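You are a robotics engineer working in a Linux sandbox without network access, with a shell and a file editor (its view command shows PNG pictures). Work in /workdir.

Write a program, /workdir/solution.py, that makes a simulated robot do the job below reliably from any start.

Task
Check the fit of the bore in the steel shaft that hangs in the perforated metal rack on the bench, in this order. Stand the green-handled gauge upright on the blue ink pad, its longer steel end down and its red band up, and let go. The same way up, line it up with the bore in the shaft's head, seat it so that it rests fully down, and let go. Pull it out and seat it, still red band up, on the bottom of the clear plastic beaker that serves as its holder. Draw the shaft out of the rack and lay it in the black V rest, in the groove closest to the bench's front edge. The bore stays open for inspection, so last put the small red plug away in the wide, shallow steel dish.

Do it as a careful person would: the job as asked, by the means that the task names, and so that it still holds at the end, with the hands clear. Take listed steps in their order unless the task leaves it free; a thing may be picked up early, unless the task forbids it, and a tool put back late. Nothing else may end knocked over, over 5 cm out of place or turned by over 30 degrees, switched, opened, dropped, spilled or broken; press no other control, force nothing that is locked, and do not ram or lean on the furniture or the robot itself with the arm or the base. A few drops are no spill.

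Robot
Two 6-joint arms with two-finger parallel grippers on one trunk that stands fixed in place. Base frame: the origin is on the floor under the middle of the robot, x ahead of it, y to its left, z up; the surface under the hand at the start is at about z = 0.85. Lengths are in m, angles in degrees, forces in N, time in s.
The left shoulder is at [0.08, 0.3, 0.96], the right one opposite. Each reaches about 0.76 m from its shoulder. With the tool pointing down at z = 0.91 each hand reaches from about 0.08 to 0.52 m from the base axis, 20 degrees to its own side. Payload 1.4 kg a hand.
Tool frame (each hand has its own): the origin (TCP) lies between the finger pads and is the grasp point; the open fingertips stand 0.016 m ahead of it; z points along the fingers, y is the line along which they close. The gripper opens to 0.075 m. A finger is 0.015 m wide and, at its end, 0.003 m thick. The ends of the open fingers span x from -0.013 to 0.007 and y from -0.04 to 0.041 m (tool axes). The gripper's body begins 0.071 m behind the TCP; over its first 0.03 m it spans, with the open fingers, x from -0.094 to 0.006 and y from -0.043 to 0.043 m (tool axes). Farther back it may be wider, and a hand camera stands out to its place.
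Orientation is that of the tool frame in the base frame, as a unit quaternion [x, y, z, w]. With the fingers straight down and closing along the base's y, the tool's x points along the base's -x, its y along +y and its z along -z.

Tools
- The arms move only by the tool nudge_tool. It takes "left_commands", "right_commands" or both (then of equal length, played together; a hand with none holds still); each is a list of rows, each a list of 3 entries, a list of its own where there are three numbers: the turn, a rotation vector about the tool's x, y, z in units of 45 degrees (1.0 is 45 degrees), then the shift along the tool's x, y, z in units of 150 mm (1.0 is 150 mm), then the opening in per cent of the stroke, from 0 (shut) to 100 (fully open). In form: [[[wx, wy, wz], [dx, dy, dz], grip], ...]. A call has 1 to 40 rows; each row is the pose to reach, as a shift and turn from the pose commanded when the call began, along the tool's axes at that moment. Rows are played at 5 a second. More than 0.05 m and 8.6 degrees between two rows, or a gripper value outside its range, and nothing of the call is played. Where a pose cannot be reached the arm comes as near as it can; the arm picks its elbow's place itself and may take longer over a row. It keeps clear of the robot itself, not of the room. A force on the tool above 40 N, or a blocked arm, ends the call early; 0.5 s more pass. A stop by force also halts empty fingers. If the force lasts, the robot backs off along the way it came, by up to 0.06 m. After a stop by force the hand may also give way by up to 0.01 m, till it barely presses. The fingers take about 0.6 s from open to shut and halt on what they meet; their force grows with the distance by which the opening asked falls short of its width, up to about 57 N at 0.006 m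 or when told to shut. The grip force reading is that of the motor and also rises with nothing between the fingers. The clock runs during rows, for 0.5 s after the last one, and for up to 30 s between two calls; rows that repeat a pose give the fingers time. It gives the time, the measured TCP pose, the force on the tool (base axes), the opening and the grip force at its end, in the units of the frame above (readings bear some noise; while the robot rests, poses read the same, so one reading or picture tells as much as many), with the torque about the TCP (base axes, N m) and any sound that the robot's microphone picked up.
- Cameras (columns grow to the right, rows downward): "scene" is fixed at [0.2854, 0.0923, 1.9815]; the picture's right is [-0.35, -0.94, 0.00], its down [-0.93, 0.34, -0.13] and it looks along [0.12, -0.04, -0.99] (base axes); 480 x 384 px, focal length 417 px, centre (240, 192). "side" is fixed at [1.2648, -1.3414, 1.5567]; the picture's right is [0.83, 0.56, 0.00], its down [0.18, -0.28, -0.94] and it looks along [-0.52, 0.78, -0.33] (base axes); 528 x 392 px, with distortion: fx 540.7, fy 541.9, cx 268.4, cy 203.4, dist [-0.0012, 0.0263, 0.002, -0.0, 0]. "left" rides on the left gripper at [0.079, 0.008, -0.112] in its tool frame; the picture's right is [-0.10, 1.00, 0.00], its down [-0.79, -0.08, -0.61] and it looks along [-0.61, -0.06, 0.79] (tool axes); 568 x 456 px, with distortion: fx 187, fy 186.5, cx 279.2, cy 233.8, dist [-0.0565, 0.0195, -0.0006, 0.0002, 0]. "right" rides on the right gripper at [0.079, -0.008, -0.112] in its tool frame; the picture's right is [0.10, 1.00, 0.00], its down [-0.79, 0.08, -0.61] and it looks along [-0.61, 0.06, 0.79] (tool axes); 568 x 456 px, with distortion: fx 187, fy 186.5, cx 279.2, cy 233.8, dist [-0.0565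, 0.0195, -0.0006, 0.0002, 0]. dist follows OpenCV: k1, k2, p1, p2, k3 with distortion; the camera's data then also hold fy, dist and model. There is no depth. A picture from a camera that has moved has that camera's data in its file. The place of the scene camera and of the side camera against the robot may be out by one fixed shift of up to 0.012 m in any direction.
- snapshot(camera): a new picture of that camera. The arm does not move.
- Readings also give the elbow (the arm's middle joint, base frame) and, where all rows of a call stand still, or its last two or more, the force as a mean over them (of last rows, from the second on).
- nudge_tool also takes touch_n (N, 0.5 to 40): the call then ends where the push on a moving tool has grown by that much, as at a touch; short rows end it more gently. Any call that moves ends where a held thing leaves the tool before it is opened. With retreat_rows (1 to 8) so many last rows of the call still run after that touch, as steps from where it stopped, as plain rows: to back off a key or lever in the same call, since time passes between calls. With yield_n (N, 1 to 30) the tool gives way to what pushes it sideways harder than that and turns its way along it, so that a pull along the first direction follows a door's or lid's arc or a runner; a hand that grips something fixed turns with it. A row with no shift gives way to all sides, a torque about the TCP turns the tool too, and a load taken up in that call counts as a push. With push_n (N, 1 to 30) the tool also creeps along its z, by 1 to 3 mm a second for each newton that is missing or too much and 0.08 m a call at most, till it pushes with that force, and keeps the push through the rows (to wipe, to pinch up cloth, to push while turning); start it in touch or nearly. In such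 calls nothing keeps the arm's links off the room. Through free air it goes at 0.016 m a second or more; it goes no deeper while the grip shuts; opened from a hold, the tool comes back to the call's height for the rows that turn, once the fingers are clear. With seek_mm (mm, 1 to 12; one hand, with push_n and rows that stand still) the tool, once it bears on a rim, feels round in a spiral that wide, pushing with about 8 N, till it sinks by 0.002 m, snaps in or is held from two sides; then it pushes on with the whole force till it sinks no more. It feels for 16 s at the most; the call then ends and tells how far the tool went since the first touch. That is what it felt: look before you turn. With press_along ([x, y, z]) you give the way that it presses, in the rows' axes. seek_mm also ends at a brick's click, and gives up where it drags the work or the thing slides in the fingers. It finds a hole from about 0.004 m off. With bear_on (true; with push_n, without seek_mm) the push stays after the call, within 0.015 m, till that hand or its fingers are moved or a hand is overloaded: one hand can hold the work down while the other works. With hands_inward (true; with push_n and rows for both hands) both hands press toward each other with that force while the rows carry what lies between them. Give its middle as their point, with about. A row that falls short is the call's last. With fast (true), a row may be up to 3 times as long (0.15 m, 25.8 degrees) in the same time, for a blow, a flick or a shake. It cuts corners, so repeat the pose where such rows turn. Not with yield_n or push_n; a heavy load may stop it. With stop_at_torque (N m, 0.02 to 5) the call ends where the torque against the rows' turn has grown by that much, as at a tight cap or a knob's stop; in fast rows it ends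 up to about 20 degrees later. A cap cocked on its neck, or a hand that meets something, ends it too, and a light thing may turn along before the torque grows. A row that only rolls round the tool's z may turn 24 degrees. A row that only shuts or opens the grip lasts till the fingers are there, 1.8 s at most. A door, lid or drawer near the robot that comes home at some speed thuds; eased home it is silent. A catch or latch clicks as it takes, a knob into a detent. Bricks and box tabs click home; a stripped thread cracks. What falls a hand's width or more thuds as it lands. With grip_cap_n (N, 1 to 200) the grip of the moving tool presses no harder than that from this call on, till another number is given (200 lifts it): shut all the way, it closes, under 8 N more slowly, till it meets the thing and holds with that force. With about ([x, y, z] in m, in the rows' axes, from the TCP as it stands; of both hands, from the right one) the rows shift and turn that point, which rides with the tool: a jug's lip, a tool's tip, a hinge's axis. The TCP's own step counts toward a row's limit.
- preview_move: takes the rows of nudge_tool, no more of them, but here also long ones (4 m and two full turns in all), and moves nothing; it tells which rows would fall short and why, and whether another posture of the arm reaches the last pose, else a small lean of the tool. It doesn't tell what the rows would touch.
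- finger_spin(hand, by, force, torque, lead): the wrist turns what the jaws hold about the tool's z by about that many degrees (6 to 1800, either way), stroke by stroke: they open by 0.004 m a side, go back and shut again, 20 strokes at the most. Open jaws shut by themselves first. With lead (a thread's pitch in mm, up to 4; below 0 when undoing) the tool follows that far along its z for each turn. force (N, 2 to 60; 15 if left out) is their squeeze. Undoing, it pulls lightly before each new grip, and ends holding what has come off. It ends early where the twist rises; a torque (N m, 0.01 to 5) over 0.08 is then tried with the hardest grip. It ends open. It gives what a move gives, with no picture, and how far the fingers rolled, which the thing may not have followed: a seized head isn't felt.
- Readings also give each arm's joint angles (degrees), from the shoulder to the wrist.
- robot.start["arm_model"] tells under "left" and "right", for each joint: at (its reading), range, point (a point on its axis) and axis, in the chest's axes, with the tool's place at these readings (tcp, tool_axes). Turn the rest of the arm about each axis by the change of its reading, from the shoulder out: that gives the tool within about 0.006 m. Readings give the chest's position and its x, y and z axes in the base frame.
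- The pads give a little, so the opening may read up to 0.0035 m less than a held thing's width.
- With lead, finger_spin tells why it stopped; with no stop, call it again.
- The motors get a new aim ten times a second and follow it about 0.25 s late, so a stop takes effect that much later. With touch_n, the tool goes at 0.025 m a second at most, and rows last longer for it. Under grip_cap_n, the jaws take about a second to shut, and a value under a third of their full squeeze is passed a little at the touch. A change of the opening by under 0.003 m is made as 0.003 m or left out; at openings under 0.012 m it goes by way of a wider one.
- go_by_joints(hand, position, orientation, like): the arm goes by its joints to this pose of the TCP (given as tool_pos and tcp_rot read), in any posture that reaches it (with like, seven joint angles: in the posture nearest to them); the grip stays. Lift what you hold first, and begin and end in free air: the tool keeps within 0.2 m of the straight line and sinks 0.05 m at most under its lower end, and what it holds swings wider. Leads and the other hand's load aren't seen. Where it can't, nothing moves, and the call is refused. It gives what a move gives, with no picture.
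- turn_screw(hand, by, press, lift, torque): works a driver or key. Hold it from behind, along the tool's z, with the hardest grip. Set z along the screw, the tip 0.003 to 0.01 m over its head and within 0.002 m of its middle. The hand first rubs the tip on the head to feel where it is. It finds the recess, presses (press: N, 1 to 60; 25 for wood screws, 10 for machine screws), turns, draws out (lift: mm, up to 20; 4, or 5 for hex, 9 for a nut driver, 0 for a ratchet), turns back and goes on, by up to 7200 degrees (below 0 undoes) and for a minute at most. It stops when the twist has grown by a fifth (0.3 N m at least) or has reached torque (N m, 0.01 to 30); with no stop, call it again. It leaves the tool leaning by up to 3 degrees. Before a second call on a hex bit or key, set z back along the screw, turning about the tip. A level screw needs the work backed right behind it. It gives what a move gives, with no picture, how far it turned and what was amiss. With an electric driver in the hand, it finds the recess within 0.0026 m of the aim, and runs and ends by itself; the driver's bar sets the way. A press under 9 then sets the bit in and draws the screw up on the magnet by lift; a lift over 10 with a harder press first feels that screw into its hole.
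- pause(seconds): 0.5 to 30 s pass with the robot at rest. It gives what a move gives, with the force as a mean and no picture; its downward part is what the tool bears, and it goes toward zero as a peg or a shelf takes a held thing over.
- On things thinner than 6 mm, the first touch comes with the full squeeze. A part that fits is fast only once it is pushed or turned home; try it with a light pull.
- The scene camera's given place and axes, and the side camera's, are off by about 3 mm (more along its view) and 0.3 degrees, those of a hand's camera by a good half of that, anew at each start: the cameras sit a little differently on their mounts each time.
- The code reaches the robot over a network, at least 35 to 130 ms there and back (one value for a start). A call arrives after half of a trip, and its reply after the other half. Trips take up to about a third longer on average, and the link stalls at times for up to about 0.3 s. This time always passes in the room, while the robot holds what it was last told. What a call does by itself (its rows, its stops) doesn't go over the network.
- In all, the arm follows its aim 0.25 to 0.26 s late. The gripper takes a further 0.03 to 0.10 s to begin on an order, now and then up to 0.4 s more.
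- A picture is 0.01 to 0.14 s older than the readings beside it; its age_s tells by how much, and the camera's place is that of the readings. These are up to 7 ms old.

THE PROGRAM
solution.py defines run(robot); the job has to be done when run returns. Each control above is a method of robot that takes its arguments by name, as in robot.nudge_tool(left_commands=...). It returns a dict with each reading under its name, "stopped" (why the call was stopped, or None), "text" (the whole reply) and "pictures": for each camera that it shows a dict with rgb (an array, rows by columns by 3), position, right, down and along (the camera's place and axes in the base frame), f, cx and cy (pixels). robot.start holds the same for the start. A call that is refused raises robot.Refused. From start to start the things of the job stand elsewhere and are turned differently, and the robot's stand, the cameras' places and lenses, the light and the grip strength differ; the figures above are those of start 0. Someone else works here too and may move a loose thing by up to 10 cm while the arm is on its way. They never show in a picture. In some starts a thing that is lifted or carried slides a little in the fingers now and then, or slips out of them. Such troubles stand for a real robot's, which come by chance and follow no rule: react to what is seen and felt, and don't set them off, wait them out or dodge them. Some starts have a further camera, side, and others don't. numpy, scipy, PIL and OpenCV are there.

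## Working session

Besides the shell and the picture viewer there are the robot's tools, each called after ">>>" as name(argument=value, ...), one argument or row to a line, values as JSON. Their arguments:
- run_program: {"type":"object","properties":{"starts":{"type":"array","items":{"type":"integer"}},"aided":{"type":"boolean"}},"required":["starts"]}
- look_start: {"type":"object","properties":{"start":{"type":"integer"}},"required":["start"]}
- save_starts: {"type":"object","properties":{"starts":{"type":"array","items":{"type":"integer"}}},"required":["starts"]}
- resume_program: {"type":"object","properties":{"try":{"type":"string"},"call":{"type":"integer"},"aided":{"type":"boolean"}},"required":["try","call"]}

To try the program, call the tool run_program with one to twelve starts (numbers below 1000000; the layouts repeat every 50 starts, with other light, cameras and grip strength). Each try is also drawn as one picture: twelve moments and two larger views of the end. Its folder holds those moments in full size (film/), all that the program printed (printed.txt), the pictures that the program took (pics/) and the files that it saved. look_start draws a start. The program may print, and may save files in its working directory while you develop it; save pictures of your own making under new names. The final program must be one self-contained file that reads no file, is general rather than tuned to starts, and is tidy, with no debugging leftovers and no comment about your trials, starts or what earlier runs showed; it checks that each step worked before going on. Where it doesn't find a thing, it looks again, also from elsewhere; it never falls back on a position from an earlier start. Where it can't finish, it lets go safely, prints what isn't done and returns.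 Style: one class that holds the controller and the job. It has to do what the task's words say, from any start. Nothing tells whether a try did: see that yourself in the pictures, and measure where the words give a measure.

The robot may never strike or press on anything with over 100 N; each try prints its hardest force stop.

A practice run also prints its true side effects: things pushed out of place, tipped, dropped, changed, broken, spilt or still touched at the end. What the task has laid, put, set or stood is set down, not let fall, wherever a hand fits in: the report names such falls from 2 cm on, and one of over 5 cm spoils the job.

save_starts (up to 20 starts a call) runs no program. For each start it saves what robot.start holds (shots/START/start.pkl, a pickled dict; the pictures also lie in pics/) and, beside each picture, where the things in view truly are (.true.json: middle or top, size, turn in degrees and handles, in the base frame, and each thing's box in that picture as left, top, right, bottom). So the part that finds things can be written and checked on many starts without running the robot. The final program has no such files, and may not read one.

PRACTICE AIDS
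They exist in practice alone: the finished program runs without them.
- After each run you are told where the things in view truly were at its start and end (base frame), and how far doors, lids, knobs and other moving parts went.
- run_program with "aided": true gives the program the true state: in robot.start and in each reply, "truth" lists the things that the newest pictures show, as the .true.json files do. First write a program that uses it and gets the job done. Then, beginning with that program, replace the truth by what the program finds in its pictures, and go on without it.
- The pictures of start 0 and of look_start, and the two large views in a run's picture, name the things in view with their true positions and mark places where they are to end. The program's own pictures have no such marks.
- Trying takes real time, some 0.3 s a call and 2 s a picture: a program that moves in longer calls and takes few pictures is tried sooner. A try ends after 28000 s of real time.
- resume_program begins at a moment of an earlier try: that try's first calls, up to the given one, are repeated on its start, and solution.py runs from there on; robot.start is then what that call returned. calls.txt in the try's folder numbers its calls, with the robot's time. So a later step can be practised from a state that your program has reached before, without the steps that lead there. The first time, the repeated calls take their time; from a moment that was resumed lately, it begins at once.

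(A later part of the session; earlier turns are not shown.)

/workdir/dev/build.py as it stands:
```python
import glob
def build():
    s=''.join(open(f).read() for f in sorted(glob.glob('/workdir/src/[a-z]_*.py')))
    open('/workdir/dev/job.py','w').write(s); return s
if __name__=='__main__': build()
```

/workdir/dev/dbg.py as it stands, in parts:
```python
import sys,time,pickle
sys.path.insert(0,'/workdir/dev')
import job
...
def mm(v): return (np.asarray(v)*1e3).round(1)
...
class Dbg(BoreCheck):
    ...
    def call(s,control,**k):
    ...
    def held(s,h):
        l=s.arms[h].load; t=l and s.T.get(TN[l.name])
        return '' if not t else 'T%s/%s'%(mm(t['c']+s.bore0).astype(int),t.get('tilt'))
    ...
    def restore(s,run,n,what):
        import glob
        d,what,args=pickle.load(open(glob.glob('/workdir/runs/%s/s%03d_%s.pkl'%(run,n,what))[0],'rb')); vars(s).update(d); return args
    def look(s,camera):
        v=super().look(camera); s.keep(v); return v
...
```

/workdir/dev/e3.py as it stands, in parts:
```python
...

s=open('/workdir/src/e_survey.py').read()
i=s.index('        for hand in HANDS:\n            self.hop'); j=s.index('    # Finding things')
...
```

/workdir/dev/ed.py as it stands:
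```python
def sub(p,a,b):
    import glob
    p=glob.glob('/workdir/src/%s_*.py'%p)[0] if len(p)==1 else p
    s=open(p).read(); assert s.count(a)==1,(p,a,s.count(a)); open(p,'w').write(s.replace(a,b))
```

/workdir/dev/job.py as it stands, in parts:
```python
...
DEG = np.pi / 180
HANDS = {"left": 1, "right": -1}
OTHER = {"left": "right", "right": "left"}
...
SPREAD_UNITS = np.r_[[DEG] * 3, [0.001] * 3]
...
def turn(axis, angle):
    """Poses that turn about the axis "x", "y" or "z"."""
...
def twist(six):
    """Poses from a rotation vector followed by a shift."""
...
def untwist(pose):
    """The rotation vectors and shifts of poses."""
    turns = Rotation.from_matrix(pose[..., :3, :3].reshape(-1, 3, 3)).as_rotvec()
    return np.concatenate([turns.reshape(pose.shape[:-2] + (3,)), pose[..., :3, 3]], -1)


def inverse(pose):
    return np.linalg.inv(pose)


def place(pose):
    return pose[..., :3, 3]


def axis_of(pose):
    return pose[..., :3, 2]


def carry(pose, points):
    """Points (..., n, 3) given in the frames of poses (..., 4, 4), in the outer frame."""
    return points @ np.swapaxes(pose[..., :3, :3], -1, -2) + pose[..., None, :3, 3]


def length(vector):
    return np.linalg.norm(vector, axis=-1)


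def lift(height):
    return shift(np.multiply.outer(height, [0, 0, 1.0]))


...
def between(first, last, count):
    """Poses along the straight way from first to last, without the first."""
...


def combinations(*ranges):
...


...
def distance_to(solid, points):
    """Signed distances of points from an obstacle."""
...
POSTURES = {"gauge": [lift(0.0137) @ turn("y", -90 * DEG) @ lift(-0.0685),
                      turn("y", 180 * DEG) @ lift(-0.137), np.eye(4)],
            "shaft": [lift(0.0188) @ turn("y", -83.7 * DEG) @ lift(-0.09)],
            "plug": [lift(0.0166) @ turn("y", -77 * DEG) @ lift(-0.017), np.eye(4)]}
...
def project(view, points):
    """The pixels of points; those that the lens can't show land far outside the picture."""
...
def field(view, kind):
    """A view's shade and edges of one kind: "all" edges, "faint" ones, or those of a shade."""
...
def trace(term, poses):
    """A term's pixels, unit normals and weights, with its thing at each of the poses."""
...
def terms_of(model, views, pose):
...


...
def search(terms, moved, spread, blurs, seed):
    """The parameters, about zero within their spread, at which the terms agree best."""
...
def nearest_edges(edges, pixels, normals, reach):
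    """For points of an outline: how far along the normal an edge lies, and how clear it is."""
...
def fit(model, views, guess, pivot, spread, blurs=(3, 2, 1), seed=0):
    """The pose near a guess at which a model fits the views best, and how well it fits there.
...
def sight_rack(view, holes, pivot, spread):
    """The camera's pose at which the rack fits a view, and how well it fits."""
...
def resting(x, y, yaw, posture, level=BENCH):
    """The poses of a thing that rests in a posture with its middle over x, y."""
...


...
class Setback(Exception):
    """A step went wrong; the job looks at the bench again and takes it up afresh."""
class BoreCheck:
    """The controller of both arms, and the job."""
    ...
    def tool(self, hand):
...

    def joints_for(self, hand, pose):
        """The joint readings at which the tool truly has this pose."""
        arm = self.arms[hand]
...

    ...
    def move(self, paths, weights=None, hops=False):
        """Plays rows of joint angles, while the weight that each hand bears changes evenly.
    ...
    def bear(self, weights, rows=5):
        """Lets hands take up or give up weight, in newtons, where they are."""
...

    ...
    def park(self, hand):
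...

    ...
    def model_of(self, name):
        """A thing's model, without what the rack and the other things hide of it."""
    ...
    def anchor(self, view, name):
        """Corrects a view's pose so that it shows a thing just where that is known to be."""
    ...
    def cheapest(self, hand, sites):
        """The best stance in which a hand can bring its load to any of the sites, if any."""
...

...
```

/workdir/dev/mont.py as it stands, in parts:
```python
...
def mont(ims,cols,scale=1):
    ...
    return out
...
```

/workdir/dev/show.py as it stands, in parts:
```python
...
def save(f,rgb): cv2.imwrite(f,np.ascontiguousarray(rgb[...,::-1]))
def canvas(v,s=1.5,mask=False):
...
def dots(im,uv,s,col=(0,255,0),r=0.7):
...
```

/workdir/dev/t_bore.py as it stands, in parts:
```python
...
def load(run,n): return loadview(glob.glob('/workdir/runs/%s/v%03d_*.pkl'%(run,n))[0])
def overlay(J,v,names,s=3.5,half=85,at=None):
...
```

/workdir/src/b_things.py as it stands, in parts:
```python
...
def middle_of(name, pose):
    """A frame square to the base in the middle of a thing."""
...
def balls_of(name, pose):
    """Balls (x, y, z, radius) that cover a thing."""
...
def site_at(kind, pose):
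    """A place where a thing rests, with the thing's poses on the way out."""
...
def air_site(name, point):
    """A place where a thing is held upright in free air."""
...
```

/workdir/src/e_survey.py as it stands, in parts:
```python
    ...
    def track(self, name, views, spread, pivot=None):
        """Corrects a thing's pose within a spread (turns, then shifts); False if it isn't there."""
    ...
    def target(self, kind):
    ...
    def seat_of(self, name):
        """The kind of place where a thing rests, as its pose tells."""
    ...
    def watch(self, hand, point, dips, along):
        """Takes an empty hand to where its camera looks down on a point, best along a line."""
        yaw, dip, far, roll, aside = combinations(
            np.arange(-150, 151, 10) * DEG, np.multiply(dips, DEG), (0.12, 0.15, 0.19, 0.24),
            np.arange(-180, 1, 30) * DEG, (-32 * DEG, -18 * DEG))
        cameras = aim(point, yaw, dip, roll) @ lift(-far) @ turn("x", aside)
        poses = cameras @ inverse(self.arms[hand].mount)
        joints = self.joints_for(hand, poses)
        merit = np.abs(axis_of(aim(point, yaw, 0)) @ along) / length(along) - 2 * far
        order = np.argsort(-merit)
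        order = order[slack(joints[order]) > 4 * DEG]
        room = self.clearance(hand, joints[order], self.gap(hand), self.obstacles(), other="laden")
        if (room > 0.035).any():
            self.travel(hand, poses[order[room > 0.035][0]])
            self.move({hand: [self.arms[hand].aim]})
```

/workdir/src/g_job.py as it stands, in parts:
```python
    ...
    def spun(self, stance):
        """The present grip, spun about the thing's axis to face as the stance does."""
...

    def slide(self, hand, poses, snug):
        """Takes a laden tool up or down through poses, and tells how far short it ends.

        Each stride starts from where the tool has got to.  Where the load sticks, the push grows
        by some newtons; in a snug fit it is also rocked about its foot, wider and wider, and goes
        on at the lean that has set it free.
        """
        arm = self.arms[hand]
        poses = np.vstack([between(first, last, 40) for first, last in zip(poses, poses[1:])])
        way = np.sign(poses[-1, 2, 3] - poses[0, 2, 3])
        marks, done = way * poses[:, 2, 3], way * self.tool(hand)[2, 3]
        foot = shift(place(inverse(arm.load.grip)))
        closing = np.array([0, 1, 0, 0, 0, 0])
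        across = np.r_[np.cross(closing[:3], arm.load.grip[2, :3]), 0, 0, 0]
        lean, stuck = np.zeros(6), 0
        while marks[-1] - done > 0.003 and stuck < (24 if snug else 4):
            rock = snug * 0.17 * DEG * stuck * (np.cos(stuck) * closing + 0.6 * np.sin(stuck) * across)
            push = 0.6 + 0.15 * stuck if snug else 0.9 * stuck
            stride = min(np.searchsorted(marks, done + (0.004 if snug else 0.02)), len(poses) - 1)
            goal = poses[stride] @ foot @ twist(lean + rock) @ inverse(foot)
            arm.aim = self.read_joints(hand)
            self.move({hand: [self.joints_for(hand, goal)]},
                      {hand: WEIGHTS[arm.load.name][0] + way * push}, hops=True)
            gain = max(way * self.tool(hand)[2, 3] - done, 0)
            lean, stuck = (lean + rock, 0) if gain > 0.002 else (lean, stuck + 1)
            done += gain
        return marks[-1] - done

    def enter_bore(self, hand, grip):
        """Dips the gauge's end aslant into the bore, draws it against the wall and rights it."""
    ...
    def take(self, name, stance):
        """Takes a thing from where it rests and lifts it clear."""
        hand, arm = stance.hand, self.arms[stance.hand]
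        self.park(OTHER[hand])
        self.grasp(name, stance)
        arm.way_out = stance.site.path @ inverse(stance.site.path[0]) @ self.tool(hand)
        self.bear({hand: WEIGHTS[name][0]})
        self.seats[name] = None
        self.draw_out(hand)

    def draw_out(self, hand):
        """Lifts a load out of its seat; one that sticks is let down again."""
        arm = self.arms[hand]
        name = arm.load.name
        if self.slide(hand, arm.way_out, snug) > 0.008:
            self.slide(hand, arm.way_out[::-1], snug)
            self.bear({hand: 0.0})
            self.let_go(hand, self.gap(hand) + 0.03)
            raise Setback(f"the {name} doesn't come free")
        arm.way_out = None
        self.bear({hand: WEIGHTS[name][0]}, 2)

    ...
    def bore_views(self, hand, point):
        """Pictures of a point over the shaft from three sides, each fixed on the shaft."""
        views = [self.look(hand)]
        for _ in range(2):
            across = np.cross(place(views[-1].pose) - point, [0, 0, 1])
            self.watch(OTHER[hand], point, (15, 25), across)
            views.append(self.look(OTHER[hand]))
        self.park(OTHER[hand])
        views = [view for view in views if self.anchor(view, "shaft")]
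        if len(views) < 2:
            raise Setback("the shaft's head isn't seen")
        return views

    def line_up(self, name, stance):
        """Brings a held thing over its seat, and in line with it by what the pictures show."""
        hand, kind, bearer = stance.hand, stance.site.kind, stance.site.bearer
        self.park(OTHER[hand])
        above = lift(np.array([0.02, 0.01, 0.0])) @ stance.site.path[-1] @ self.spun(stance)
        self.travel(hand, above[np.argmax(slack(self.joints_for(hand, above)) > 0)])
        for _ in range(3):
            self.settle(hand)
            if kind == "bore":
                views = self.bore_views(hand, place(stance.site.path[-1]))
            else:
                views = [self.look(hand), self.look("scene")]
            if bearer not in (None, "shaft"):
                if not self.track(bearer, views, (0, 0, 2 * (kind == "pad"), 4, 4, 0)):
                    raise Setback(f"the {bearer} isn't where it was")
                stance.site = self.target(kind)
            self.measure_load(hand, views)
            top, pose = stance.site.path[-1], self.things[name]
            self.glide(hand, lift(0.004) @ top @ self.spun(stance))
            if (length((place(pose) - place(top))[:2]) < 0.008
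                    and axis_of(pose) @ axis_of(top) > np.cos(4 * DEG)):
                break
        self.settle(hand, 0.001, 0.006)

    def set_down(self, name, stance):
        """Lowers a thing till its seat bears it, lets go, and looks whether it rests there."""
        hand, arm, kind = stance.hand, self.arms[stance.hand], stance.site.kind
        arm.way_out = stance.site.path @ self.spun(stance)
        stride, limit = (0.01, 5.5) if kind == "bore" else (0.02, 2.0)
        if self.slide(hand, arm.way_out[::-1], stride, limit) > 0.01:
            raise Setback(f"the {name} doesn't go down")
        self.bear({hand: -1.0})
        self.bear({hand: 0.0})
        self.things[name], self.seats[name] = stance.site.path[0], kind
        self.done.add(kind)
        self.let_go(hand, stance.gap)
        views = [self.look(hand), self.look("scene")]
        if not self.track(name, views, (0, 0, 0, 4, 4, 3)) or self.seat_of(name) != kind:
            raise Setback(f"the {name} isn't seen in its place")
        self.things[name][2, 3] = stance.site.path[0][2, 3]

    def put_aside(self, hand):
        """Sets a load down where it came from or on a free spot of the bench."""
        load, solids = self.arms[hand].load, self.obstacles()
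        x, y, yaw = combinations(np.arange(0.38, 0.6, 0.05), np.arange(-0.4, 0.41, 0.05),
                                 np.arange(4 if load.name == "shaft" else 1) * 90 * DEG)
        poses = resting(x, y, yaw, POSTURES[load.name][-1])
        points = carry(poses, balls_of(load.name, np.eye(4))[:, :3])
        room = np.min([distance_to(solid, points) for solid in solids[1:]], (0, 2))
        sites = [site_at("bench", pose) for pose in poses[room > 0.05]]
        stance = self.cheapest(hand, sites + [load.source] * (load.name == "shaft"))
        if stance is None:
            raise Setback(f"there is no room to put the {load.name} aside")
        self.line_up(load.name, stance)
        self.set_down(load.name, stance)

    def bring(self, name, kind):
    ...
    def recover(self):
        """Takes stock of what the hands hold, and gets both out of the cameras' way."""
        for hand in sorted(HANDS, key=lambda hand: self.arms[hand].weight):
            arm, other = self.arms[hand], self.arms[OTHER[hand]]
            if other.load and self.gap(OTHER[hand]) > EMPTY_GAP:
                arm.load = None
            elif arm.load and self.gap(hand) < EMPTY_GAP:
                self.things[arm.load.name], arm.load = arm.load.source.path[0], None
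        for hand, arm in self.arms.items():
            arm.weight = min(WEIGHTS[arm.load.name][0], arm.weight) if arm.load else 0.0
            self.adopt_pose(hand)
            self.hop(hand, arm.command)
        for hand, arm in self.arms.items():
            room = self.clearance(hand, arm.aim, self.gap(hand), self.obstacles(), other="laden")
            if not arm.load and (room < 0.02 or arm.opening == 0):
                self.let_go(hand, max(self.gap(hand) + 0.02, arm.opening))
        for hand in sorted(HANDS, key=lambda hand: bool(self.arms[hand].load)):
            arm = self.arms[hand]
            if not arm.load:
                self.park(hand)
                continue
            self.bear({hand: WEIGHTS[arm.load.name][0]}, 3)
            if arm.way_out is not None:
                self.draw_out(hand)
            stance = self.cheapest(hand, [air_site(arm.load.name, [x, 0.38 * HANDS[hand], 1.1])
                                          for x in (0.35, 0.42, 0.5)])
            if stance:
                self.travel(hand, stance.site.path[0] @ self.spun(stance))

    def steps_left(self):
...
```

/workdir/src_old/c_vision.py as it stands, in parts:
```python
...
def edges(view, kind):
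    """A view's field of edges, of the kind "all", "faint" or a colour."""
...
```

```bash
cd /workdir/dev; export OMP_NUM_THREADS=1; cat > /tmp/e.py <<'E'
import sys; sys.path.insert(0,'/workdir/dev')
from ed import sub
sub('g','''    def slide(self, hand, poses, snug):
        """Takes a laden tool up or down through poses, and tells how far short it ends.
''','''    def slide(self, hand, way):
        """Takes a load out of its seat (way 1) or into it (-1), and tells how far short it ends.
''')
sub('g','''        arm = self.arms[hand]
        poses = np.vstack([between(first, last, 40) for first, last in zip(poses, poses[1:])])
        way = np.sign(poses[-1, 2, 3] - poses[0, 2, 3])
''','''        arm = self.arms[hand]
        poses, snug = arm.way_out.poses[::way], arm.way_out.kind == "bore"
        poses = np.vstack([between(first, last, 40) for first, last in zip(poses, poses[1:])])
''')
sub('g','stuck < (24 if snug else 4)','stuck < (24 if snug else 5 + 2 * way)')
sub('g','''        if self.slide(hand, arm.way_out, snug) > 0.008:
            self.slide(hand, arm.way_out[::-1], snug)
''','''        if self.slide(hand, 1) > 0.008:
            self.slide(hand, -1)
''')
sub('g','''        arm.way_out = stance.site.path @ inverse(stance.site.path[0]) @ self.tool(hand)
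''','''        path = stance.site.path
        arm.way_out = Record(poses=path @ inverse(path[0]) @ self.tool(hand), kind=stance.site.kind)
''')
sub('g','''        arm.way_out = stance.site.path @ self.spun(stance)
        stride, limit = (0.01, 5.5) if kind == "bore" else (0.02, 2.0)
        if self.slide(hand, arm.way_out[::-1], stride, limit) > 0.01:
''','''        arm.way_out = Record(poses=stance.site.path @ self.spun(stance), kind=kind)
        if kind == "bore":
            self.enter_bore(hand, self.spun(stance))
        if self.slide(hand, -1) > 0.01:
''')
sub('g','''        self.done.add(kind)
''','''        self.done |= {kind} & {step[1] for step in self.steps_left()[:1]}
''')
sub('g','''        """Pictures of a point over the shaft from three sides, each fixed on the shaft."""
        views = [self.look(hand)]
''','''        """Two pictures of a point over the shaft from different sides, each fixed on the shaft."""
        views = [self.look(hand)]
''')
sub('g','''        if len(views) < 2:
            raise Setback("the shaft's head isn't seen")
        return views
''','''        if len(views) < 2:
            raise Setback("the shaft's head isn't seen")
        return views[-2:]
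''')
sub('g','''                if not self.track(bearer, views, (0, 0, 2 * (kind == "pad"), 4, 4, 0)):
                    raise Setback(f"the {bearer} isn't where it was")
                stance.site = self.target(kind)
''','''                self.confirm(bearer, views, (0, 0, 2 * (kind == "pad"), 4, 4, 0), OTHER[hand])
                stance.site = self.target(kind)
''')
sub('g','''        if not self.track(name, views, (0, 0, 0, 4, 4, 3)) or self.seat_of(name) != kind:
            raise Setback(f"the {name} isn't seen in its place")
''','''        self.confirm(name, views, (0, 0, 0, 4, 4, 3), hand)
        if self.seat_of(name) != kind:
            raise Setback(f"the {name} doesn't rest in its place")
''')
sub('e','''(0.12, 0.15, 0.19, 0.24),''','''(0.12, 0.15, 0.2, 0.27, 0.35, 0.45),''')
s=open('/workdir/src/e_survey.py').read()
s+='''
    def confirm(self, name, views, spread, hand):
        """Finds a thing where it should be; if the views don't show it, an empty hand looks."""
        if not self.track(name, views, spread):
            point = place(middle_of(name, self.things[name]))
            self.watch(hand, point, (30, 45, 60), point - place(self.arms[hand].foot))
            seen = self.track(name, [self.look(hand)], spread)
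            self.park(hand)
            if not seen:
                raise Setback(f"the {name} isn't where it should be")
'''
open('/workdir/src/e_survey.py','w').write(s)
sub('g','''        x, y, yaw = combinations(np.arange(0.38, 0.6, 0.05), np.arange(-0.4, 0.41, 0.05),
                                 np.arange(4 if load.name == "shaft" else 1) * 90 * DEG)
        poses = resting(x, y, yaw, POSTURES[load.name][-1])
        points = carry(poses, balls_of(load.name, np.eye(4))[:, :3])
        room = np.min([distance_to(solid, points) for solid in solids[1:]], (0, 2))
        sites = [site_at("bench", pose) for pose in poses[room > 0.05]]
        stance = self.cheapest(hand, sites + [load.source] * (load.name == "shaft"))
        if stance is None:
            raise Setback(f"there is no room to put the {load.name} aside")
        self.line_up(load.name, stance)
        self.set_down(load.name, stance)
''','''        for posture in POSTURES[load.name][-1], POSTURES[load.name][0]:
            x, y, yaw = combinations(np.arange(0.38, 0.6, 0.05), np.arange(-0.45, 0.46, 0.05),
                                     np.arange(1 if posture[2, 2] > 0.5 else 4) * 90 * DEG)
            poses = resting(x, y, yaw, posture)
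            points = carry(poses, balls_of(load.name, np.eye(4))[:, :3])
            room = np.min([distance_to(solid, points) for solid in solids[1:]], (0, 2))
            sites = [site_at("bench", pose) for pose in poses[room > 0.05]]
            stance = self.cheapest(hand, sites + [load.source] * (load.source.kind in ("rack", "pad")))
            if stance:
                self.line_up(load.name, stance)
                self.set_down(load.name, stance)
                return
        raise Setback(f"there is no room to put the {load.name} aside")
''')
sub('g','''            stance = self.cheapest(hand, [air_site(arm.load.name, [x, 0.38 * HANDS[hand], 1.1])
                                          for x in (0.35, 0.42, 0.5)])
''','''            stance = self.cheapest(hand, [air_site(arm.load.name, [x, y * HANDS[hand], 1.08])
                                          for x in (0.36, 0.42, 0.48) for y in (0.6, 0.66)])
''')
E
python /tmp/e.py; python build.py; cat > ../solution.py <<'E'
import sys,os; sys.path.insert(0,'/workdir/dev')
from dbg import *
import traceback
def run(robot):
    J=Dbg(robot); name,stance=J.restore('025_start3',58,'line_up'); h=stance.hand; arm=J.arms[h]
    for off,tilt in [((0,0),(0,0)),((0,0),(0,2.5)),((2,0),(0,-2.5)),((-2,2),(1.5,0)),((0,-3),(-1.5,1))]:
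      try:
        J.verbose=False; J.line_up(name,stance); print('TRIAL',off,tilt)
        g=J.spun(stance); psi=np.arctan2(*g[1::-1,1])-np.pi/2; S=turn('z',psi)
        E=S@twist(np.r_[np.array(tilt)*DEG,0,np.array(off)*1e-3,0])@inverse(S)
        R=g@inverse(arm.load.grip); arm.load.grip=inverse(R)@E@g
        arm.way_out=Record(poses=stance.site.path@J.spun(stance),kind='bore'); J.verbose=True
        J.enter_bore(h,J.spun(stance)); r=J.slide(h,-1); J.bear({h:-1.0}); J.bear({h:2.6}); print('RESULT short %.1f'%(1e3*r),J.held(h)); n=J.ncall
        r=J.slide(h,1); J.bear({h:2.6},2); print('RESULT out %.1f'%(1e3*r),J.ncall-n,J.held(h))
      except Exception: print(traceback.format_exc()); break
E
```

```text
(no output)
```

>>> resume_program(
  try="025_start3",
  call=58,
  aided=true,
)

```text
start 3: the program ran to its end; ended at 552 s after 364 calls; force stops 0; side effects: plug gauge is still touched; picture: runs/028_start3/film.png
truly, at the start (base frame, m): green plug gauge middle [0.447, -0.07, 0.863], turned -90.0 degrees; ink pad top [0.377, -0.42, 0.864], turned -74.0 degrees; shaft bore at A4 top [0.65, -0.018, 0.999], turned -90.0 degrees; beaker top [0.352, -0.235, 0.854], turned 178.0 degrees; steel shaft middle [0.65, -0.018, 0.948], turned -16.0 degrees; black V rest front groove top [0.61, -0.35, 0.868], turned -90.0 degrees; red bore plug middle [0.432, 0.012, 0.867], turned 112.0 degrees; steel parts dish middle [0.399, 0.203, 0.871], turned 21.0 degrees; plastic beaker middle [0.352, -0.235, 0.893], turned 178.0 degrees; ink pad middle [0.412, -0.41, 0.858], turned -74.0 degrees; left bench drawer middle [0.483, 0.42, 0.74], slid to 0.0 (shut 0.0, open 0.34); right bench drawer middle [0.483, -0.479, 0.74], slid to 0.0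 (shut 0.0, open 0.34); leak tester start button middle [0.61, 0.478, 0.886], slid to -0.0 (shut 0.0, open 0.004); leak tester power switch middle [0.607, 0.527, 0.879], turned to 0.0 degrees (shut 0.0, open 90.0)
truly, at the end (base frame, m): green plug gauge middle [0.653, -0.02, 1.119], turned -157.0 degrees; ink pad top [0.377, -0.42, 0.864], turned -74.0 degrees; shaft bore at A4 top [0.652, -0.019, 0.999], turned -85.0 degrees; beaker top [0.352, -0.235, 0.854], turned 178.0 degrees; steel shaft middle [0.652, -0.018, 0.948], turned -11.0 degrees; black V rest front groove top [0.61, -0.35, 0.868], turned -90.0 degrees; red bore plug middle [0.432, 0.012, 0.867], turned 112.0 degrees; steel parts dish middle [0.399, 0.203, 0.871], turned 21.0 degrees; clamp wedge bolt middle [0.82, 0.34, 1.138], slid to 0.0 (shut 0.0, open 0.072); leak tester power switch middle [0.607, 0.527, 0.879], turned to 0.0 degrees (shut 0.0, open 90.0); leak tester start button middle [0.61, 0.478, 0.886], slid to -0.0 (shut 0.0, open 0.004); plastic beaker middle [0.352, -0.235, 0.893], turned 178.0 degrees; wire brush middle [1.01, 0.05, 0.87], turned -87.0 degrees; laser marker door middle [0.69, 0.709, 1.061], turned to 0.0 degrees (shut 0.0, open 115.0)
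truly, parts that move: left bench drawer slides from 0 (shut) to 340 (open) mm: 0 at the start, 0 to 0 on the way, 0 at the end; right bench drawer slides from 0 (shut) to 340 (open) mm: 0 at the start, 0 to 0 on the way, 0 at the end; leak tester start button slides from 0 (shut) to 4 (open) mm: -0 at the start, -0 to -0 on the way, -0 at the end; leak tester power switch turns from 0 (shut) to 90 (open) degrees: 0 at the start, 0 to 0 on the way, 0 at the end; laser marker door turns from 0 (shut) to 115 (open) degrees: 0 at the start, 0 to 0 on the way, 0 at the end; clamp wedge bolt slides from 0 (shut) to 72 (open) mm: 0 at the start, 0 to 0 on the way, 0 at the end
```

```bash
cd /workdir; cat > dev/zs <<'E'
#!/usr/bin/env python3
import sys,re
out=[]
for l in open('/workdir/runs/%s/log.txt'%sys.argv[1]):
    m=re.search(r'w(-?[\d.]+) T\[ *(-?\d+) +(-?\d+) +(\d+)\]/(\d+)',l)
    if m and l.startswith('   #'): out.append('%s/%s'%(m[4][-2:],m[5]))
    elif re.search(sys.argv[2] if len(sys.argv)>2 else 'TRIAL|RESULT|track gauge|Setback|Error',l):
        if out: print('   ',len(out),' '.join(out)); out=[]
        print(re.sub(' +',' ',l.strip())[:140])
E
chmod +x dev/zs; dev/zs 028_start3
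```

```text
track gauge [15, 16] True q 0.39 moved [-1.8 2.1 -3.2] [-0.4 -1.67] err [ 1. 1.9 -1.8] tilt 2.1 true 0
TRIAL (0, 0) (0, 0)
    34 10/8 11/8 13/8 07/9 06/9 04/9 03/2 03/2 03/2 03/3 03/3 03/3 03/3 03/2 03/2 02/2 02/3 02/4 02/3 02/2 02/1 85/0 75/1 75/1 75/1 75/1 75/1 75/1 74/0 74/0 74/1 68/1 68/1 68/1
RESULT short -1.4 T[ 656 -16 1068]/1
    48 68/0 68/1 68/1 68/1 68/1 68/1 68/1 68/1 69/1 69/1 69/2 69/1 69/1 69/1 70/1 70/2 70/3 71/2 71/2 71/2 73/1 73/1 73/1 73/1 74/1 74/1 79/1 79/1 79/1 79/1 80/0 80/0 81/1 81/2 82/1 83/1 83/1 83/1 94/0 95/1 98/1 00/1 02/1 03/1 07/1 15/1 26/1 21/0
RESULT out -4.7 48 T[ 655 -12 1121]/0
track gauge [18, 19] True q 0.41 moved [ 1. 2.5 -1.4] [-0.13 -0.58] err [ 3.4 3.3 -2.1] tilt 0.7 true 2
TRIAL (0, 0) (0, 2.5)
    34 13/6 07/6 06/7 04/7 04/1 03/1 03/2 03/2 03/2 03/2 03/2 03/2 02/1 02/1 02/2 02/2 02/2 02/2 98/2 91/2 91/1 91/1 88/1 84/1 84/1 81/1 81/1 81/1 79/1 76/1 75/1 74/1 72/1 72/1
RESULT short 2.8 T[ 658 -14 1072]/1
    43 72/1 72/1 72/1 72/1 72/1 72/1 72/1 72/1 73/0 74/1 74/1 74/2 74/2 74/2 82/0 82/0 82/0 83/0 83/0 86/0 87/0 88/0 88/0 88/1 88/1 92/0 92/0 93/0 93/0 93/1 93/0 93/1 93/1 94/1 96/1 96/0 98/0 99/1 99/1 99/1 12/2 21/1 17/1
RESULT out 2.1 43 T[ 655 -15 1117]/1
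track gauge [21, 22] True q 0.39 moved [1.6 0.7 1.9] [-0.64 1. ] err [ 0.8 1.9 -1.6] tilt 0.9 true 1
TRIAL (2, 0) (0, -2.5)
    32 11/9 12/9 06/9 06/10 03/9 05/3 05/3 04/3 04/3 04/4 04/4 04/3 04/3 04/2 04/3 03/4 03/5 03/4 03/3 03/2 03/3 03/5 02/6 03/4 03/3 02/1 02/2 01/4 01/6 01/5 01/5 01/5
RESULT short 29.2 T[ 648 -10 1101]/5
    16 02/2 02/2 02/2 02/2 02/2 02/2 02/2 02/1 02/1 02/3 02/3 02/2 02/2 11/1 20/1 18/1
RESULT out 1.6 16 T[ 655 -14 1118]/1
track gauge [24, 25] True q 0.37 moved [-0. 2.4 -1.6] [-0.29 0.21] err [ 1.7 4. -3.5] tilt 0.3 true 2
TRIAL (-2, 2) (1.5, 0)
    35 12/8 15/9 10/9 05/8 04/9 04/2 04/3 03/3 03/3 03/4 03/4 03/3 03/2 02/2 01/3 01/4 01/4 01/3 01/2 92/0 83/0 80/0 80/1 80/1 80/1 80/1 80/1 80/1 78/0 78/0 77/0 76/0 70/1 69/1 68/0
RESULT short -1.3 T[ 656 -15 1068]/0
    30 68/1 68/1 68/1 68/2 68/2 68/1 68/1 68/1 70/2 70/3 70/3 78/2 80/2 80/2 80/2 80/2 80/2 80/2 80/1 80/1 84/2 85/2 87/2 90/2 91/2 97/2 00/2 11/3 23/3 20/3
RESULT out 0.7 30 T[ 651 -15 1120]/3
track gauge [27, 28] True q 0.36 moved [-3.6 -1.4 2.5] [-0.85 0.64] err [-0.6 0.6 -1. ] tilt 0.8 true 2
TRIAL (0, -3) (-1.5, 1)
    33 08/7 09/7 13/7 07/8 07/8 07/8 06/2 06/2 06/2 06/3 06/3 06/3 06/3 06/3 06/2 06/2 06/3 06/4 07/4 07/3 07/2 06/1 06/3 06/5 07/4 07/4 07/3 07/0 07/3 06/6 06/5 06/5 06/5
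RESULT short 34.9 T[ 655 -12 1106]/5
    3 15/3 24/3 19/2
RESULT out -3.4 3 T[ 657 -15 1119]/2
```

```bash
cd /workdir/dev; export OMP_NUM_THREADS=1; cat > t_bore3.py <<'E'
from t_bore import *
run=sys.argv[1]; ims=[]
for last in map(int,sys.argv[2:]):
    name,ns,p0,p1,things=pickle.load(open(glob.glob('/workdir/runs/%s/t%03d_gauge.pkl'%(run,last))[0],'rb'))
    V=[load(run,n) for n in ns]
    class R: start=V[0].read
    J=BoreCheck(R); J.holes=V[0].holes; J.things=things; S=things['shaft']; T=V[0].T; hand=OTHER[V[-1].camera]
    print(ns,'true c',mm(T['green plug gauge']['c']-T['bore']['c']),T['green plug gauge']['tilt'],'prior axis',dg(p0[:2,2]))
    for mode in (0,1):
        for v in V:
            if mode:
                pose,q=sight_rack(v,J.holes,place(v.pose),np.r_[[DEG]*3,[0.003]*3]); d=pose@inverse(v.pose)
                print('   sight',v.n,'q %.2f'%q,dg(untwist(d)[:3]),mm(place(pose)-place(v.pose)),'cam',mm(place(v.pose)-place(S@lift(0.18))),'look',axis_of(v.pose).round(2)); v.pose=pose
            b=v.pose; J.anchor(v,'shaft'); print('      anchor',mm(place(v.pose)-place(b)))
        p,q=fit(J.model_of('gauge'),V,p0,V[0].tools[hand],np.array([1.2,5,1.2,5,3,4])*SPREAD_UNITS)
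        print('   mode',mode,'q %.2f'%q,'c',mm(place(p@lift(0.0685))-place(S@lift(0.141))),'axis',dg(p[:2,2]),'foot',mm(place(p)-place(S@lift(0.1795))))
    J.things['gauge']=p
    ims+=[overlay(J,v,['shaft','gauge'],s=3,half=140,at=place(S@lift(0.215))) for v in V]
save('/workdir/v/a.png',mont(ims[:2],2))
E
python t_bore3.py 028_start3 16 19 22 25 28
```

```text
[15, 16] true c [ -1.   1. 137.] 0 prior axis [0.37 0.03]
      anchor [ 0.8  0.9 -3.2]
      anchor [0.8 1.4 0.3]
   mode 0 q 0.39 c [ -0.6   2.3 135.2] axis [ 2.05 -0.05] foot [-3.1  2.4 28.2]
   sight 15 q 0.43 [0.78 0.25 0.3 ] [-1.8  1.4  5.1] cam [-47.9 138.4  49.8] look [-0.22 -0.95 -0.21]
      anchor [ 1.3 -2.3 -3. ]
   sight 16 q 0.51 [-0.04 -0.46 -0.53] [-3.3  2.1 -0.1] cam [-190.9  -32.    66.6] look [ 0.85  0.46 -0.24]
      anchor [ 1.8 -0.4 -1. ]
   mode 1 q 0.38 c [ -1.2   1.4 135.4] axis [ 0.61 -0.91] foot [-1.9  2.5 28.5]
[18, 19] true c [  1.   1. 139.] 2 prior axis [0.15 0.04]
      anchor [ 2.   2.7 -3.2]
      anchor [0.1 3.1 0.4]
   mode 0 q 0.41 c [  1.7   2.7 137.9] axis [0.69 0.02] foot [ 0.9  2.7 30.9]
   sight 18 q 0.37 [ 0.12 -0.14 -0.54] [ 2.5 -2.  -0.6] cam [-48.1 140.7  48.8] look [-0.22 -0.95 -0.22]
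      anchor [-1.2  2.1  0.6]
   sight 19 q 0.50 [ 0.12 -0.41 -0.42] [-2.3 -0.8 -0.9] cam [-191.4  -30.7   66.5] look [ 0.85  0.46 -0.25]
      anchor [ 0.7  1.9 -0.1]
   mode 1 q 0.40 c [  1.9   2.8 138. ] axis [1.2  0.25] foot [ 0.5  2.5 31. ]
[21, 22] true c [  1.   0. 143.] 1 prior axis [0.29 0.09]
      anchor [ 1.3  3.1 -3.3]
      anchor [ 1.5  2.9 -1. ]
   mode 0 q 0.40 c [  1.4   1.6 141.1] axis [0.88 0.47] foot [ 0.3  1.  34.1]
   sight 21 q 0.46 [0.8  0.15 0.29] [-2.6 -0.6  4.9] cam [-49.2 141.3  51. ] look [-0.22 -0.95 -0.22]
      anchor [ 2.1 -0.8 -3.2]
   sight 22 q 0.51 [ 0.06 -0.39 -0.41] [-3.6 -0.7 -0. ] cam [-190.3  -31.5   61.5] look [ 0.85  0.46 -0.25]
      anchor [ 2.6  1.9 -1.1]
   mode 1 q 0.42 c [  1.6   1.9 141.2] axis [1.61 0.93] foot [-0.3  0.7 34.2]
[24, 25] true c [ -1.   0. 140.] 2 prior axis [0.39 0.18]
      anchor [ 1.1  2.9 -3.4]
      anchor [ 1.3  3.3 -1. ]
   mode 0 q 0.37 c [  0.1   1.5 138.5] axis [0.21 0.06] foot [-0.1  1.5 31.5]
   sight 24 q 0.43 [ 0.81 -0.05  0.24] [-2.6 -0.6  4.5] cam [-48.7 140.5  48.5] look [-0.22 -0.95 -0.22]
      anchor [ 2.  -0.7 -2.9]
   sight 25 q 0.52 [ 0.27 -0.11 -0.35] [-2.2 -1.7  0.4] cam [-190.   -30.5   62.6] look [ 0.85  0.46 -0.25]
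      anchor [ 1.6  2.5 -0.8]
   mode 1 q 0.39 c [  0.3   0.9 138.3] axis [ 1.08 -0.4 ] foot [-1.   1.4 31.3]
[27, 28] true c [ -7.  -3. 142.] 2 prior axis [0.53 0.09]
      anchor [-1.1  1.5 -3. ]
      anchor [-1.1 -1.7 -1.1]
   mode 0 q 0.36 c [ -5.2  -3.1 141. ] axis [ 0.01 -0.84] foot [-5.2 -2.1 34. ]
   sight 27 q 0.45 [0.83 0.06 0.27] [-0.2  1.2  4.8] cam [-50.4 139.7  49.6] look [-0.22 -0.95 -0.22]
      anchor [-0.4 -2.4 -3. ]
   sight 28 q 0.51 [-0.01 -0.09 -0.42] [-1.4  0.8  2.5] cam [-137.2   23.    76.1] look [ 0.85  0.38 -0.36]
      anchor [ 1.5  0.2 -2.7]
   mode 1 q 0.38 c [ -5.4  -2.9 140.1] axis [ 0.11 -0.74] foot [-5.5 -2.  33.1]
```

View /workdir/v/a.png

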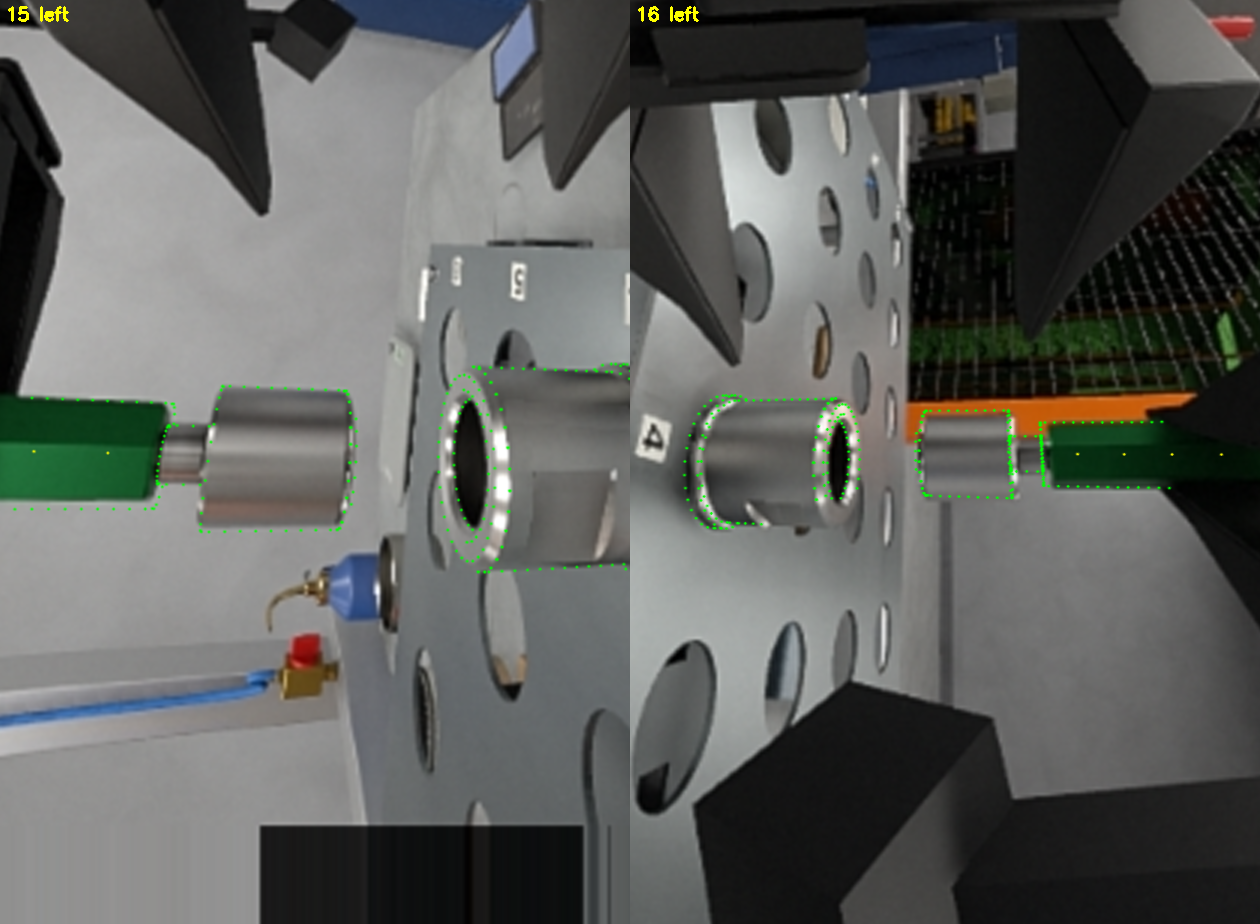

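```bash
cd /workdir/dev; export OMP_NUM_THREADS=1; cat > /tmp/e.py <<'E'
import sys; sys.path.insert(0,'/workdir/dev')
from ed import sub
sub('c','''    """Draws the outlines onto the nearest edges."""''','''    """Draws the outlines onto the nearest edges; the six-sided green handle gets some leeway."""''')
sub('c','''            misses, clear = nearest_edges(field(term.view, term.kind), pixels[0], normals[0], reach)
            rows.append((slopes, misses, clear * weights[0] * (np.abs(slopes).max(1) < 200)))
        slopes, misses, weights = map(np.concatenate, zip(*rows))
''','''            leeway = (term.kind == "green") * 0.001 * term.view.focal[0] / length(
                carry(poses[0], term.points) - place(term.view.pose)).mean()
            misses, clear = nearest_edges(field(term.view, term.kind), pixels[0], normals[0],
                                          reach + leeway)
            rows.append((slopes, misses, clear * weights[0] * (np.abs(slopes).max(1) < 200),
                         np.full(len(misses), 0.25 * reach + 2 * leeway)))
        slopes, misses, weights, scales = map(np.concatenate, zip(*rows))
''')
sub('c','''/ (0.25 * reach)) ** 2)''','''/ scales) ** 2)''')
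E
python /tmp/e.py; python build.py; cat > t_bore4.py <<'E'
from t_bore import *
rows=[]
for f in sorted(glob.glob('/workdir/runs/02[58]_start*/t*_gauge.pkl')+glob.glob('/workdir/runs/014_start21/t*_gauge.pkl')):
    name,ns,p0,p1,things=pickle.load(open(f,'rb')); run=f.split('/')[3]
    V=[load(run,n) for n in ns]
    if len(V)<2 or V[-1].camera=='scene': continue
    class R: start=V[0].read
    J=BoreCheck(R); J.holes=V[0].holes; J.things=things; S=things['shaft']; T=V[0].T; hand=OTHER[V[-1].camera]
    tc=T['green plug gauge']['c']-T['bore']['c']; out='%s %s true %s prior %s old %s'%(run,ns[-1],T['green plug gauge']['tilt'],dg(p0[:2,2]).round(1),dg(p1[:2,2]).round(1))
    for v in V: J.anchor(v,'shaft')
    for W in ([V[-2:],V] if len(V)==3 else [V]):
        p,q=fit(J.model_of('gauge'),W,p0,V[0].tools[hand],np.array([1.2,5,1.2,5,3,4])*SPREAD_UNITS)
        out+=' | q%.2f e%s ax%s'%(q,mm(place(p@lift(0.0685))-place(S@lift(0.141))-tc),dg(p[:2,2]).round(1))
    print(' '.join(out.split()))
E
python t_bore4.py
```

```text
014_start21 21 true 0 prior [-0.1 -0.5] old [-0.6 -0.6] | q0.28 e[-1. 1.2 0.6] ax[-1.2 0.5] | q0.40 e[-1.2 1.6 -0. ] ax[-1.4 0.8]
025_start0 17 true 1 prior [-0.3 0.1] old [-0.9 0.2] | q0.39 e[-2.8 -1.8 0.6] ax[-2.3 -0.2]
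025_start3 16 true 0 prior [0.5 0.1] old [1.7 0.5] | q0.35 e[0.7 1.5 0.1] ax[ 3.2 -0.6] | q0.39 e[-0.9 1.9 0.2] ax[0.4 0. ]
025_start3 23 true 1 prior [0.2 0.2] old [-1.4 1. ] | q0.39 e[0.4 2. 0.2] ax[0.5 0.8] | q0.42 e[-1.2 1.7 0.1] ax[-2.5 1.2]
025_start3 30 true 1 prior [0.5 0.4] old [ 0.5 -0.2] | q0.43 e[-1.2 2. -0.6] ax[-0.2 -0.5] | q0.43 e[-1.2 2. -0.6] ax[-0.6 0.5]
025_start3 37 true 1 prior [0.4 0.2] old [0.4 0.8] | q0.42 e[-1.4 1.4 -0.5] ax[-0.4 0.2] | q0.44 e[-1.5 1.6 -0.6] ax[-0.6 1. ]
025_start3 45 true 1 prior [ 0.2 -0. ] old [0.2 0.6] | q0.37 e[-0.8 1.2 0.9] ax[-0.4 -1.1] | q0.41 e[-0.9 1.4 -0.5] ax[-0.8 0.7]
025_start3 53 true 2 prior [0.4 0. ] old [-0.4 -1.2] | q0.40 e[-0.9 1.4 0.1] ax[-0.2 -1.6] | q0.40 e[-0.9 1.5 -0. ] ax[-0.5 -0.7]
025_start3 60 true 2 prior [0.6 0. ] old [1.4 1.4] | q0.42 e[-1. 2. -0.5] ax[ 0.6 -0. ] | q0.44 e[-1. 2. -0.5] ax[0.3 1.3]
025_start3 68 true 2 prior [0.5 0.1] old [ 0.4 -0.1] | q0.38 e[-1.3 1.5 1.2] ax[-0.2 -1.7] | q0.42 e[-1.4 1.6 -0.1] ax[-0.6 -0.1]
025_start3 75 true 2 prior [0.1 0.2] old [ 0.4 -0.4] | q0.41 e[-1.6 1.8 0.4] ax[-0.4 -0.9] | q0.43 e[-1.7 1.9 0.2] ax[-0.6 -0.1]
025_start3 82 true 1 prior [ 0.4 -0.1] old [0.4 0.4] | q0.38 e[-1.3 2. 0.3] ax[-0.6 -0.2] | q0.41 e[-1.2 1.8 0.2] ax[-0.6 0.2]
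025_start3 89 true 2 prior [0.5 0.2] old [ 0.5 -0.1] | q0.42 e[-1.5 1.2 0.3] ax[-0.1 -1.4] | q0.42 e[-1.5 1.3 0.2] ax[-0.4 -0.4]
025_start3 97 true 2 prior [ 0.1 -0.2] old [ 0.2 -0.1] | q0.42 e[-0.9 1.9 -0.2] ax[-0.8 -0.2] | q0.41 e[-1. 2.1 -0.1] ax[-0.7 -0.4]
028_start3 16 true 0 prior [0.4 0. ] old [ 2.1 -0.1] | q0.38 e[-1.1 0.4 -1.8] ax[ 0.1 -0.7]
028_start3 19 true 2 prior [0.2 0. ] old [ 0.7 -0. ] | q0.39 e[-0.7 1.3 -0.5] ax[-1.2 0.7]
028_start3 22 true 1 prior [0.3 0.1] old [-0.6 -0.7] | q0.38 e[-1.3 1.4 -0.1] ax[-2.1 2.3]
028_start3 25 true 2 prior [0.4 0.2] old [ 0.2 -0.1] | q0.36 e[ 0.3 1.5 -0.8] ax[-0.7 2.4]
028_start3 28 true 2 prior [0.5 0.1] old [ 0. -0.8] | q0.34 e[ 0.9 -0.2 -1.3] ax[ 0.7 -1.5]
```

```bash
cd /workdir/dev; export OMP_NUM_THREADS=1; cat > t_bore5.py <<'E'
from t_bore import *
run=sys.argv[1]; ims=[]
for last in map(int,sys.argv[2:]):
    name,ns,p0,p1,things=pickle.load(open(glob.glob('/workdir/runs/%s/t%03d_gauge.pkl'%(run,last))[0],'rb'))
    V=[load(run,n) for n in ns]
    class R: start=V[0].read
    J=BoreCheck(R); J.holes=V[0].holes; J.things=things; S=things['shaft']; T=V[0].T; hand=OTHER[V[-1].camera]
    for v in V: print(J.anchor(v,'shaft'))
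    p,q=fit(J.model_of('gauge'),V,p0,V[0].tools[hand],np.array([1.2,5,1.2,5,3,4])*SPREAD_UNITS); print(mm(place(p)-place(p1)),mm(place(p@lift(0.0685))-place(p1@lift(0.0685))))
    J.things['gauge']=p
    for v in V:
        im=canvas(v,3)
        for name in ('shaft','gauge'):
            for t in terms_of(J.model_of(name),[v],J.things[name]): dots(im,trace(t,J.things[name][None])[0],3,(0,255,0) if t.directions is not None else (255,255,0),0.8)
        a,b=project(v,np.array([place(S@lift(0.13)),place(p@lift(0.14))])); c=(a+b)/2
        ang=np.degrees(np.arctan2(*(b-a)[::-1]))+90
        M=cv2.getRotationMatrix2D(tuple(float(x) for x in c*3),ang,1); M[:,2]+=np.array([230,480])-c*3
        ims.append(cv2.warpAffine(im,M,(460,960)))
save('/workdir/v/a.png',mont(ims,3))
E
python t_bore5.py 025_start3 30
```

```text
True
True
True
[ 0.2 -0.   0.6] [-1.1  0.7  0.6]
```

View /workdir/v/a.png

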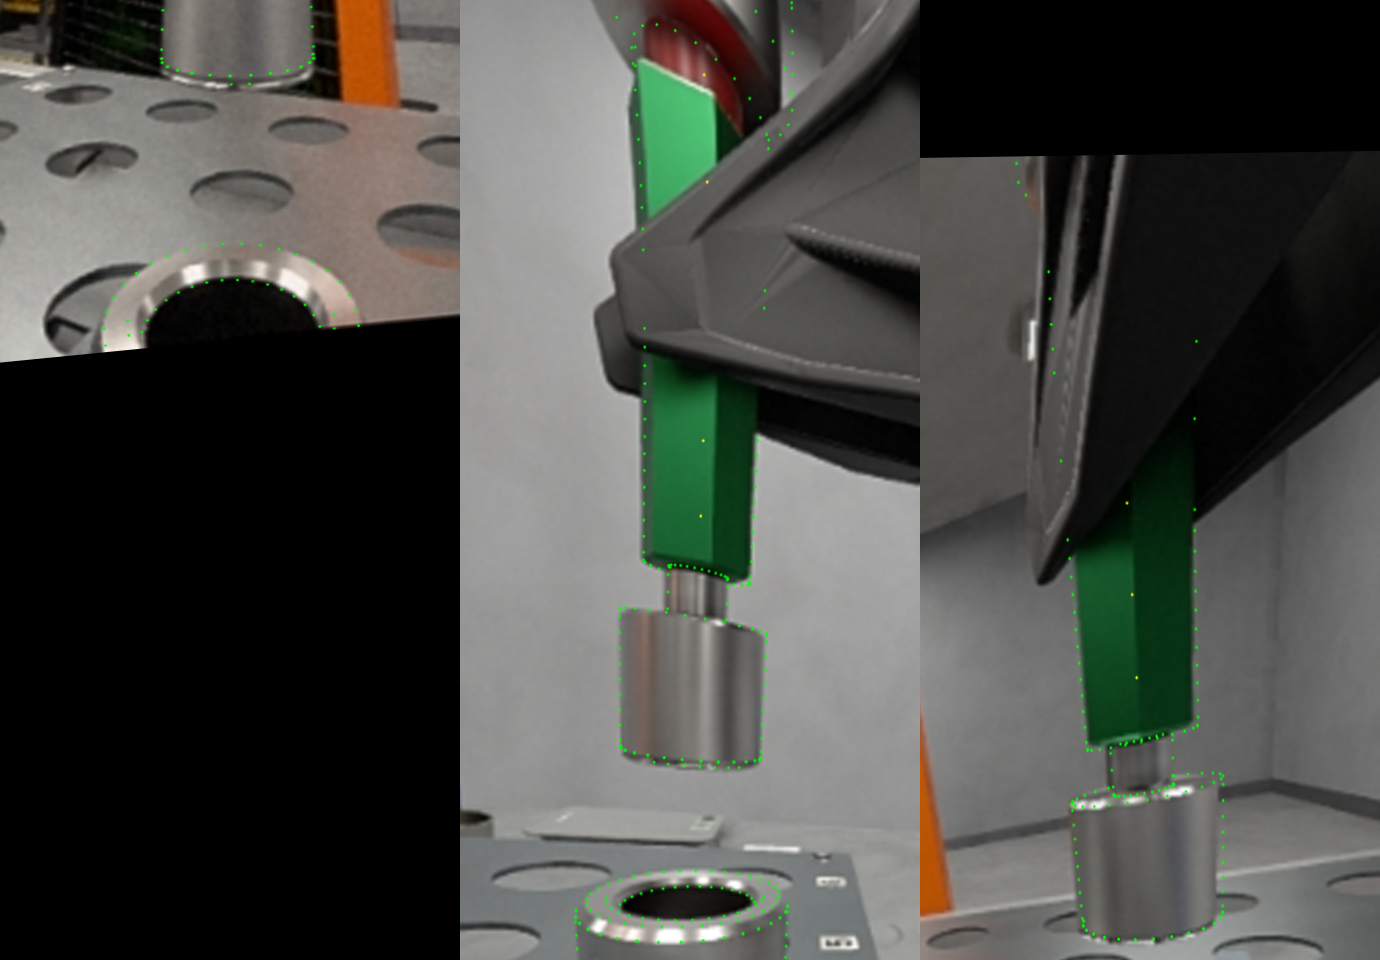

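```bash
cd /workdir; cat > solution.py <<'E'
import sys,os; sys.path.insert(0,'/workdir/dev')
from dbg import *
import traceback
def run(robot):
    J=Dbg(robot); name,stance=J.restore('025_start3',69,'set_down'); h=stance.hand; arm=J.arms[h]
    def cap(n,rows=5):
        o=J.call('nudge_tool',**{h+'_commands':[[[0,0,0],[0,0,0],0.0]]*rows},grip_cap_n=n); print('RESULT cap',n,o[h+'_finger_force'],o[h+'_finger_gap'],mm(place(J.tool(h))),J.held(h))
    try:
        arm.way_out=Record(poses=stance.site.path@J.spun(stance),kind='bore')
        J.enter_bore(h,J.spun(stance)); J.bear({h:2.0})
        for n in (20,10,6,4,3,2,1.5,1): cap(n)
        mouth=J.things['shaft']@lift(0.1775); g=J.spun(stance)
        for k in range(2):
          for a in np.arange(6)*60*DEG:
            J.move({h:J.joints_for(h,np.array([mouth@turn('z',a)@turn('x',2*DEG)@turn('z',-a)@g]*2))},{h:1.0})
        cap(1); cap(200)
    except Exception: print(traceback.format_exc())
E
```

```text
(no output)
```

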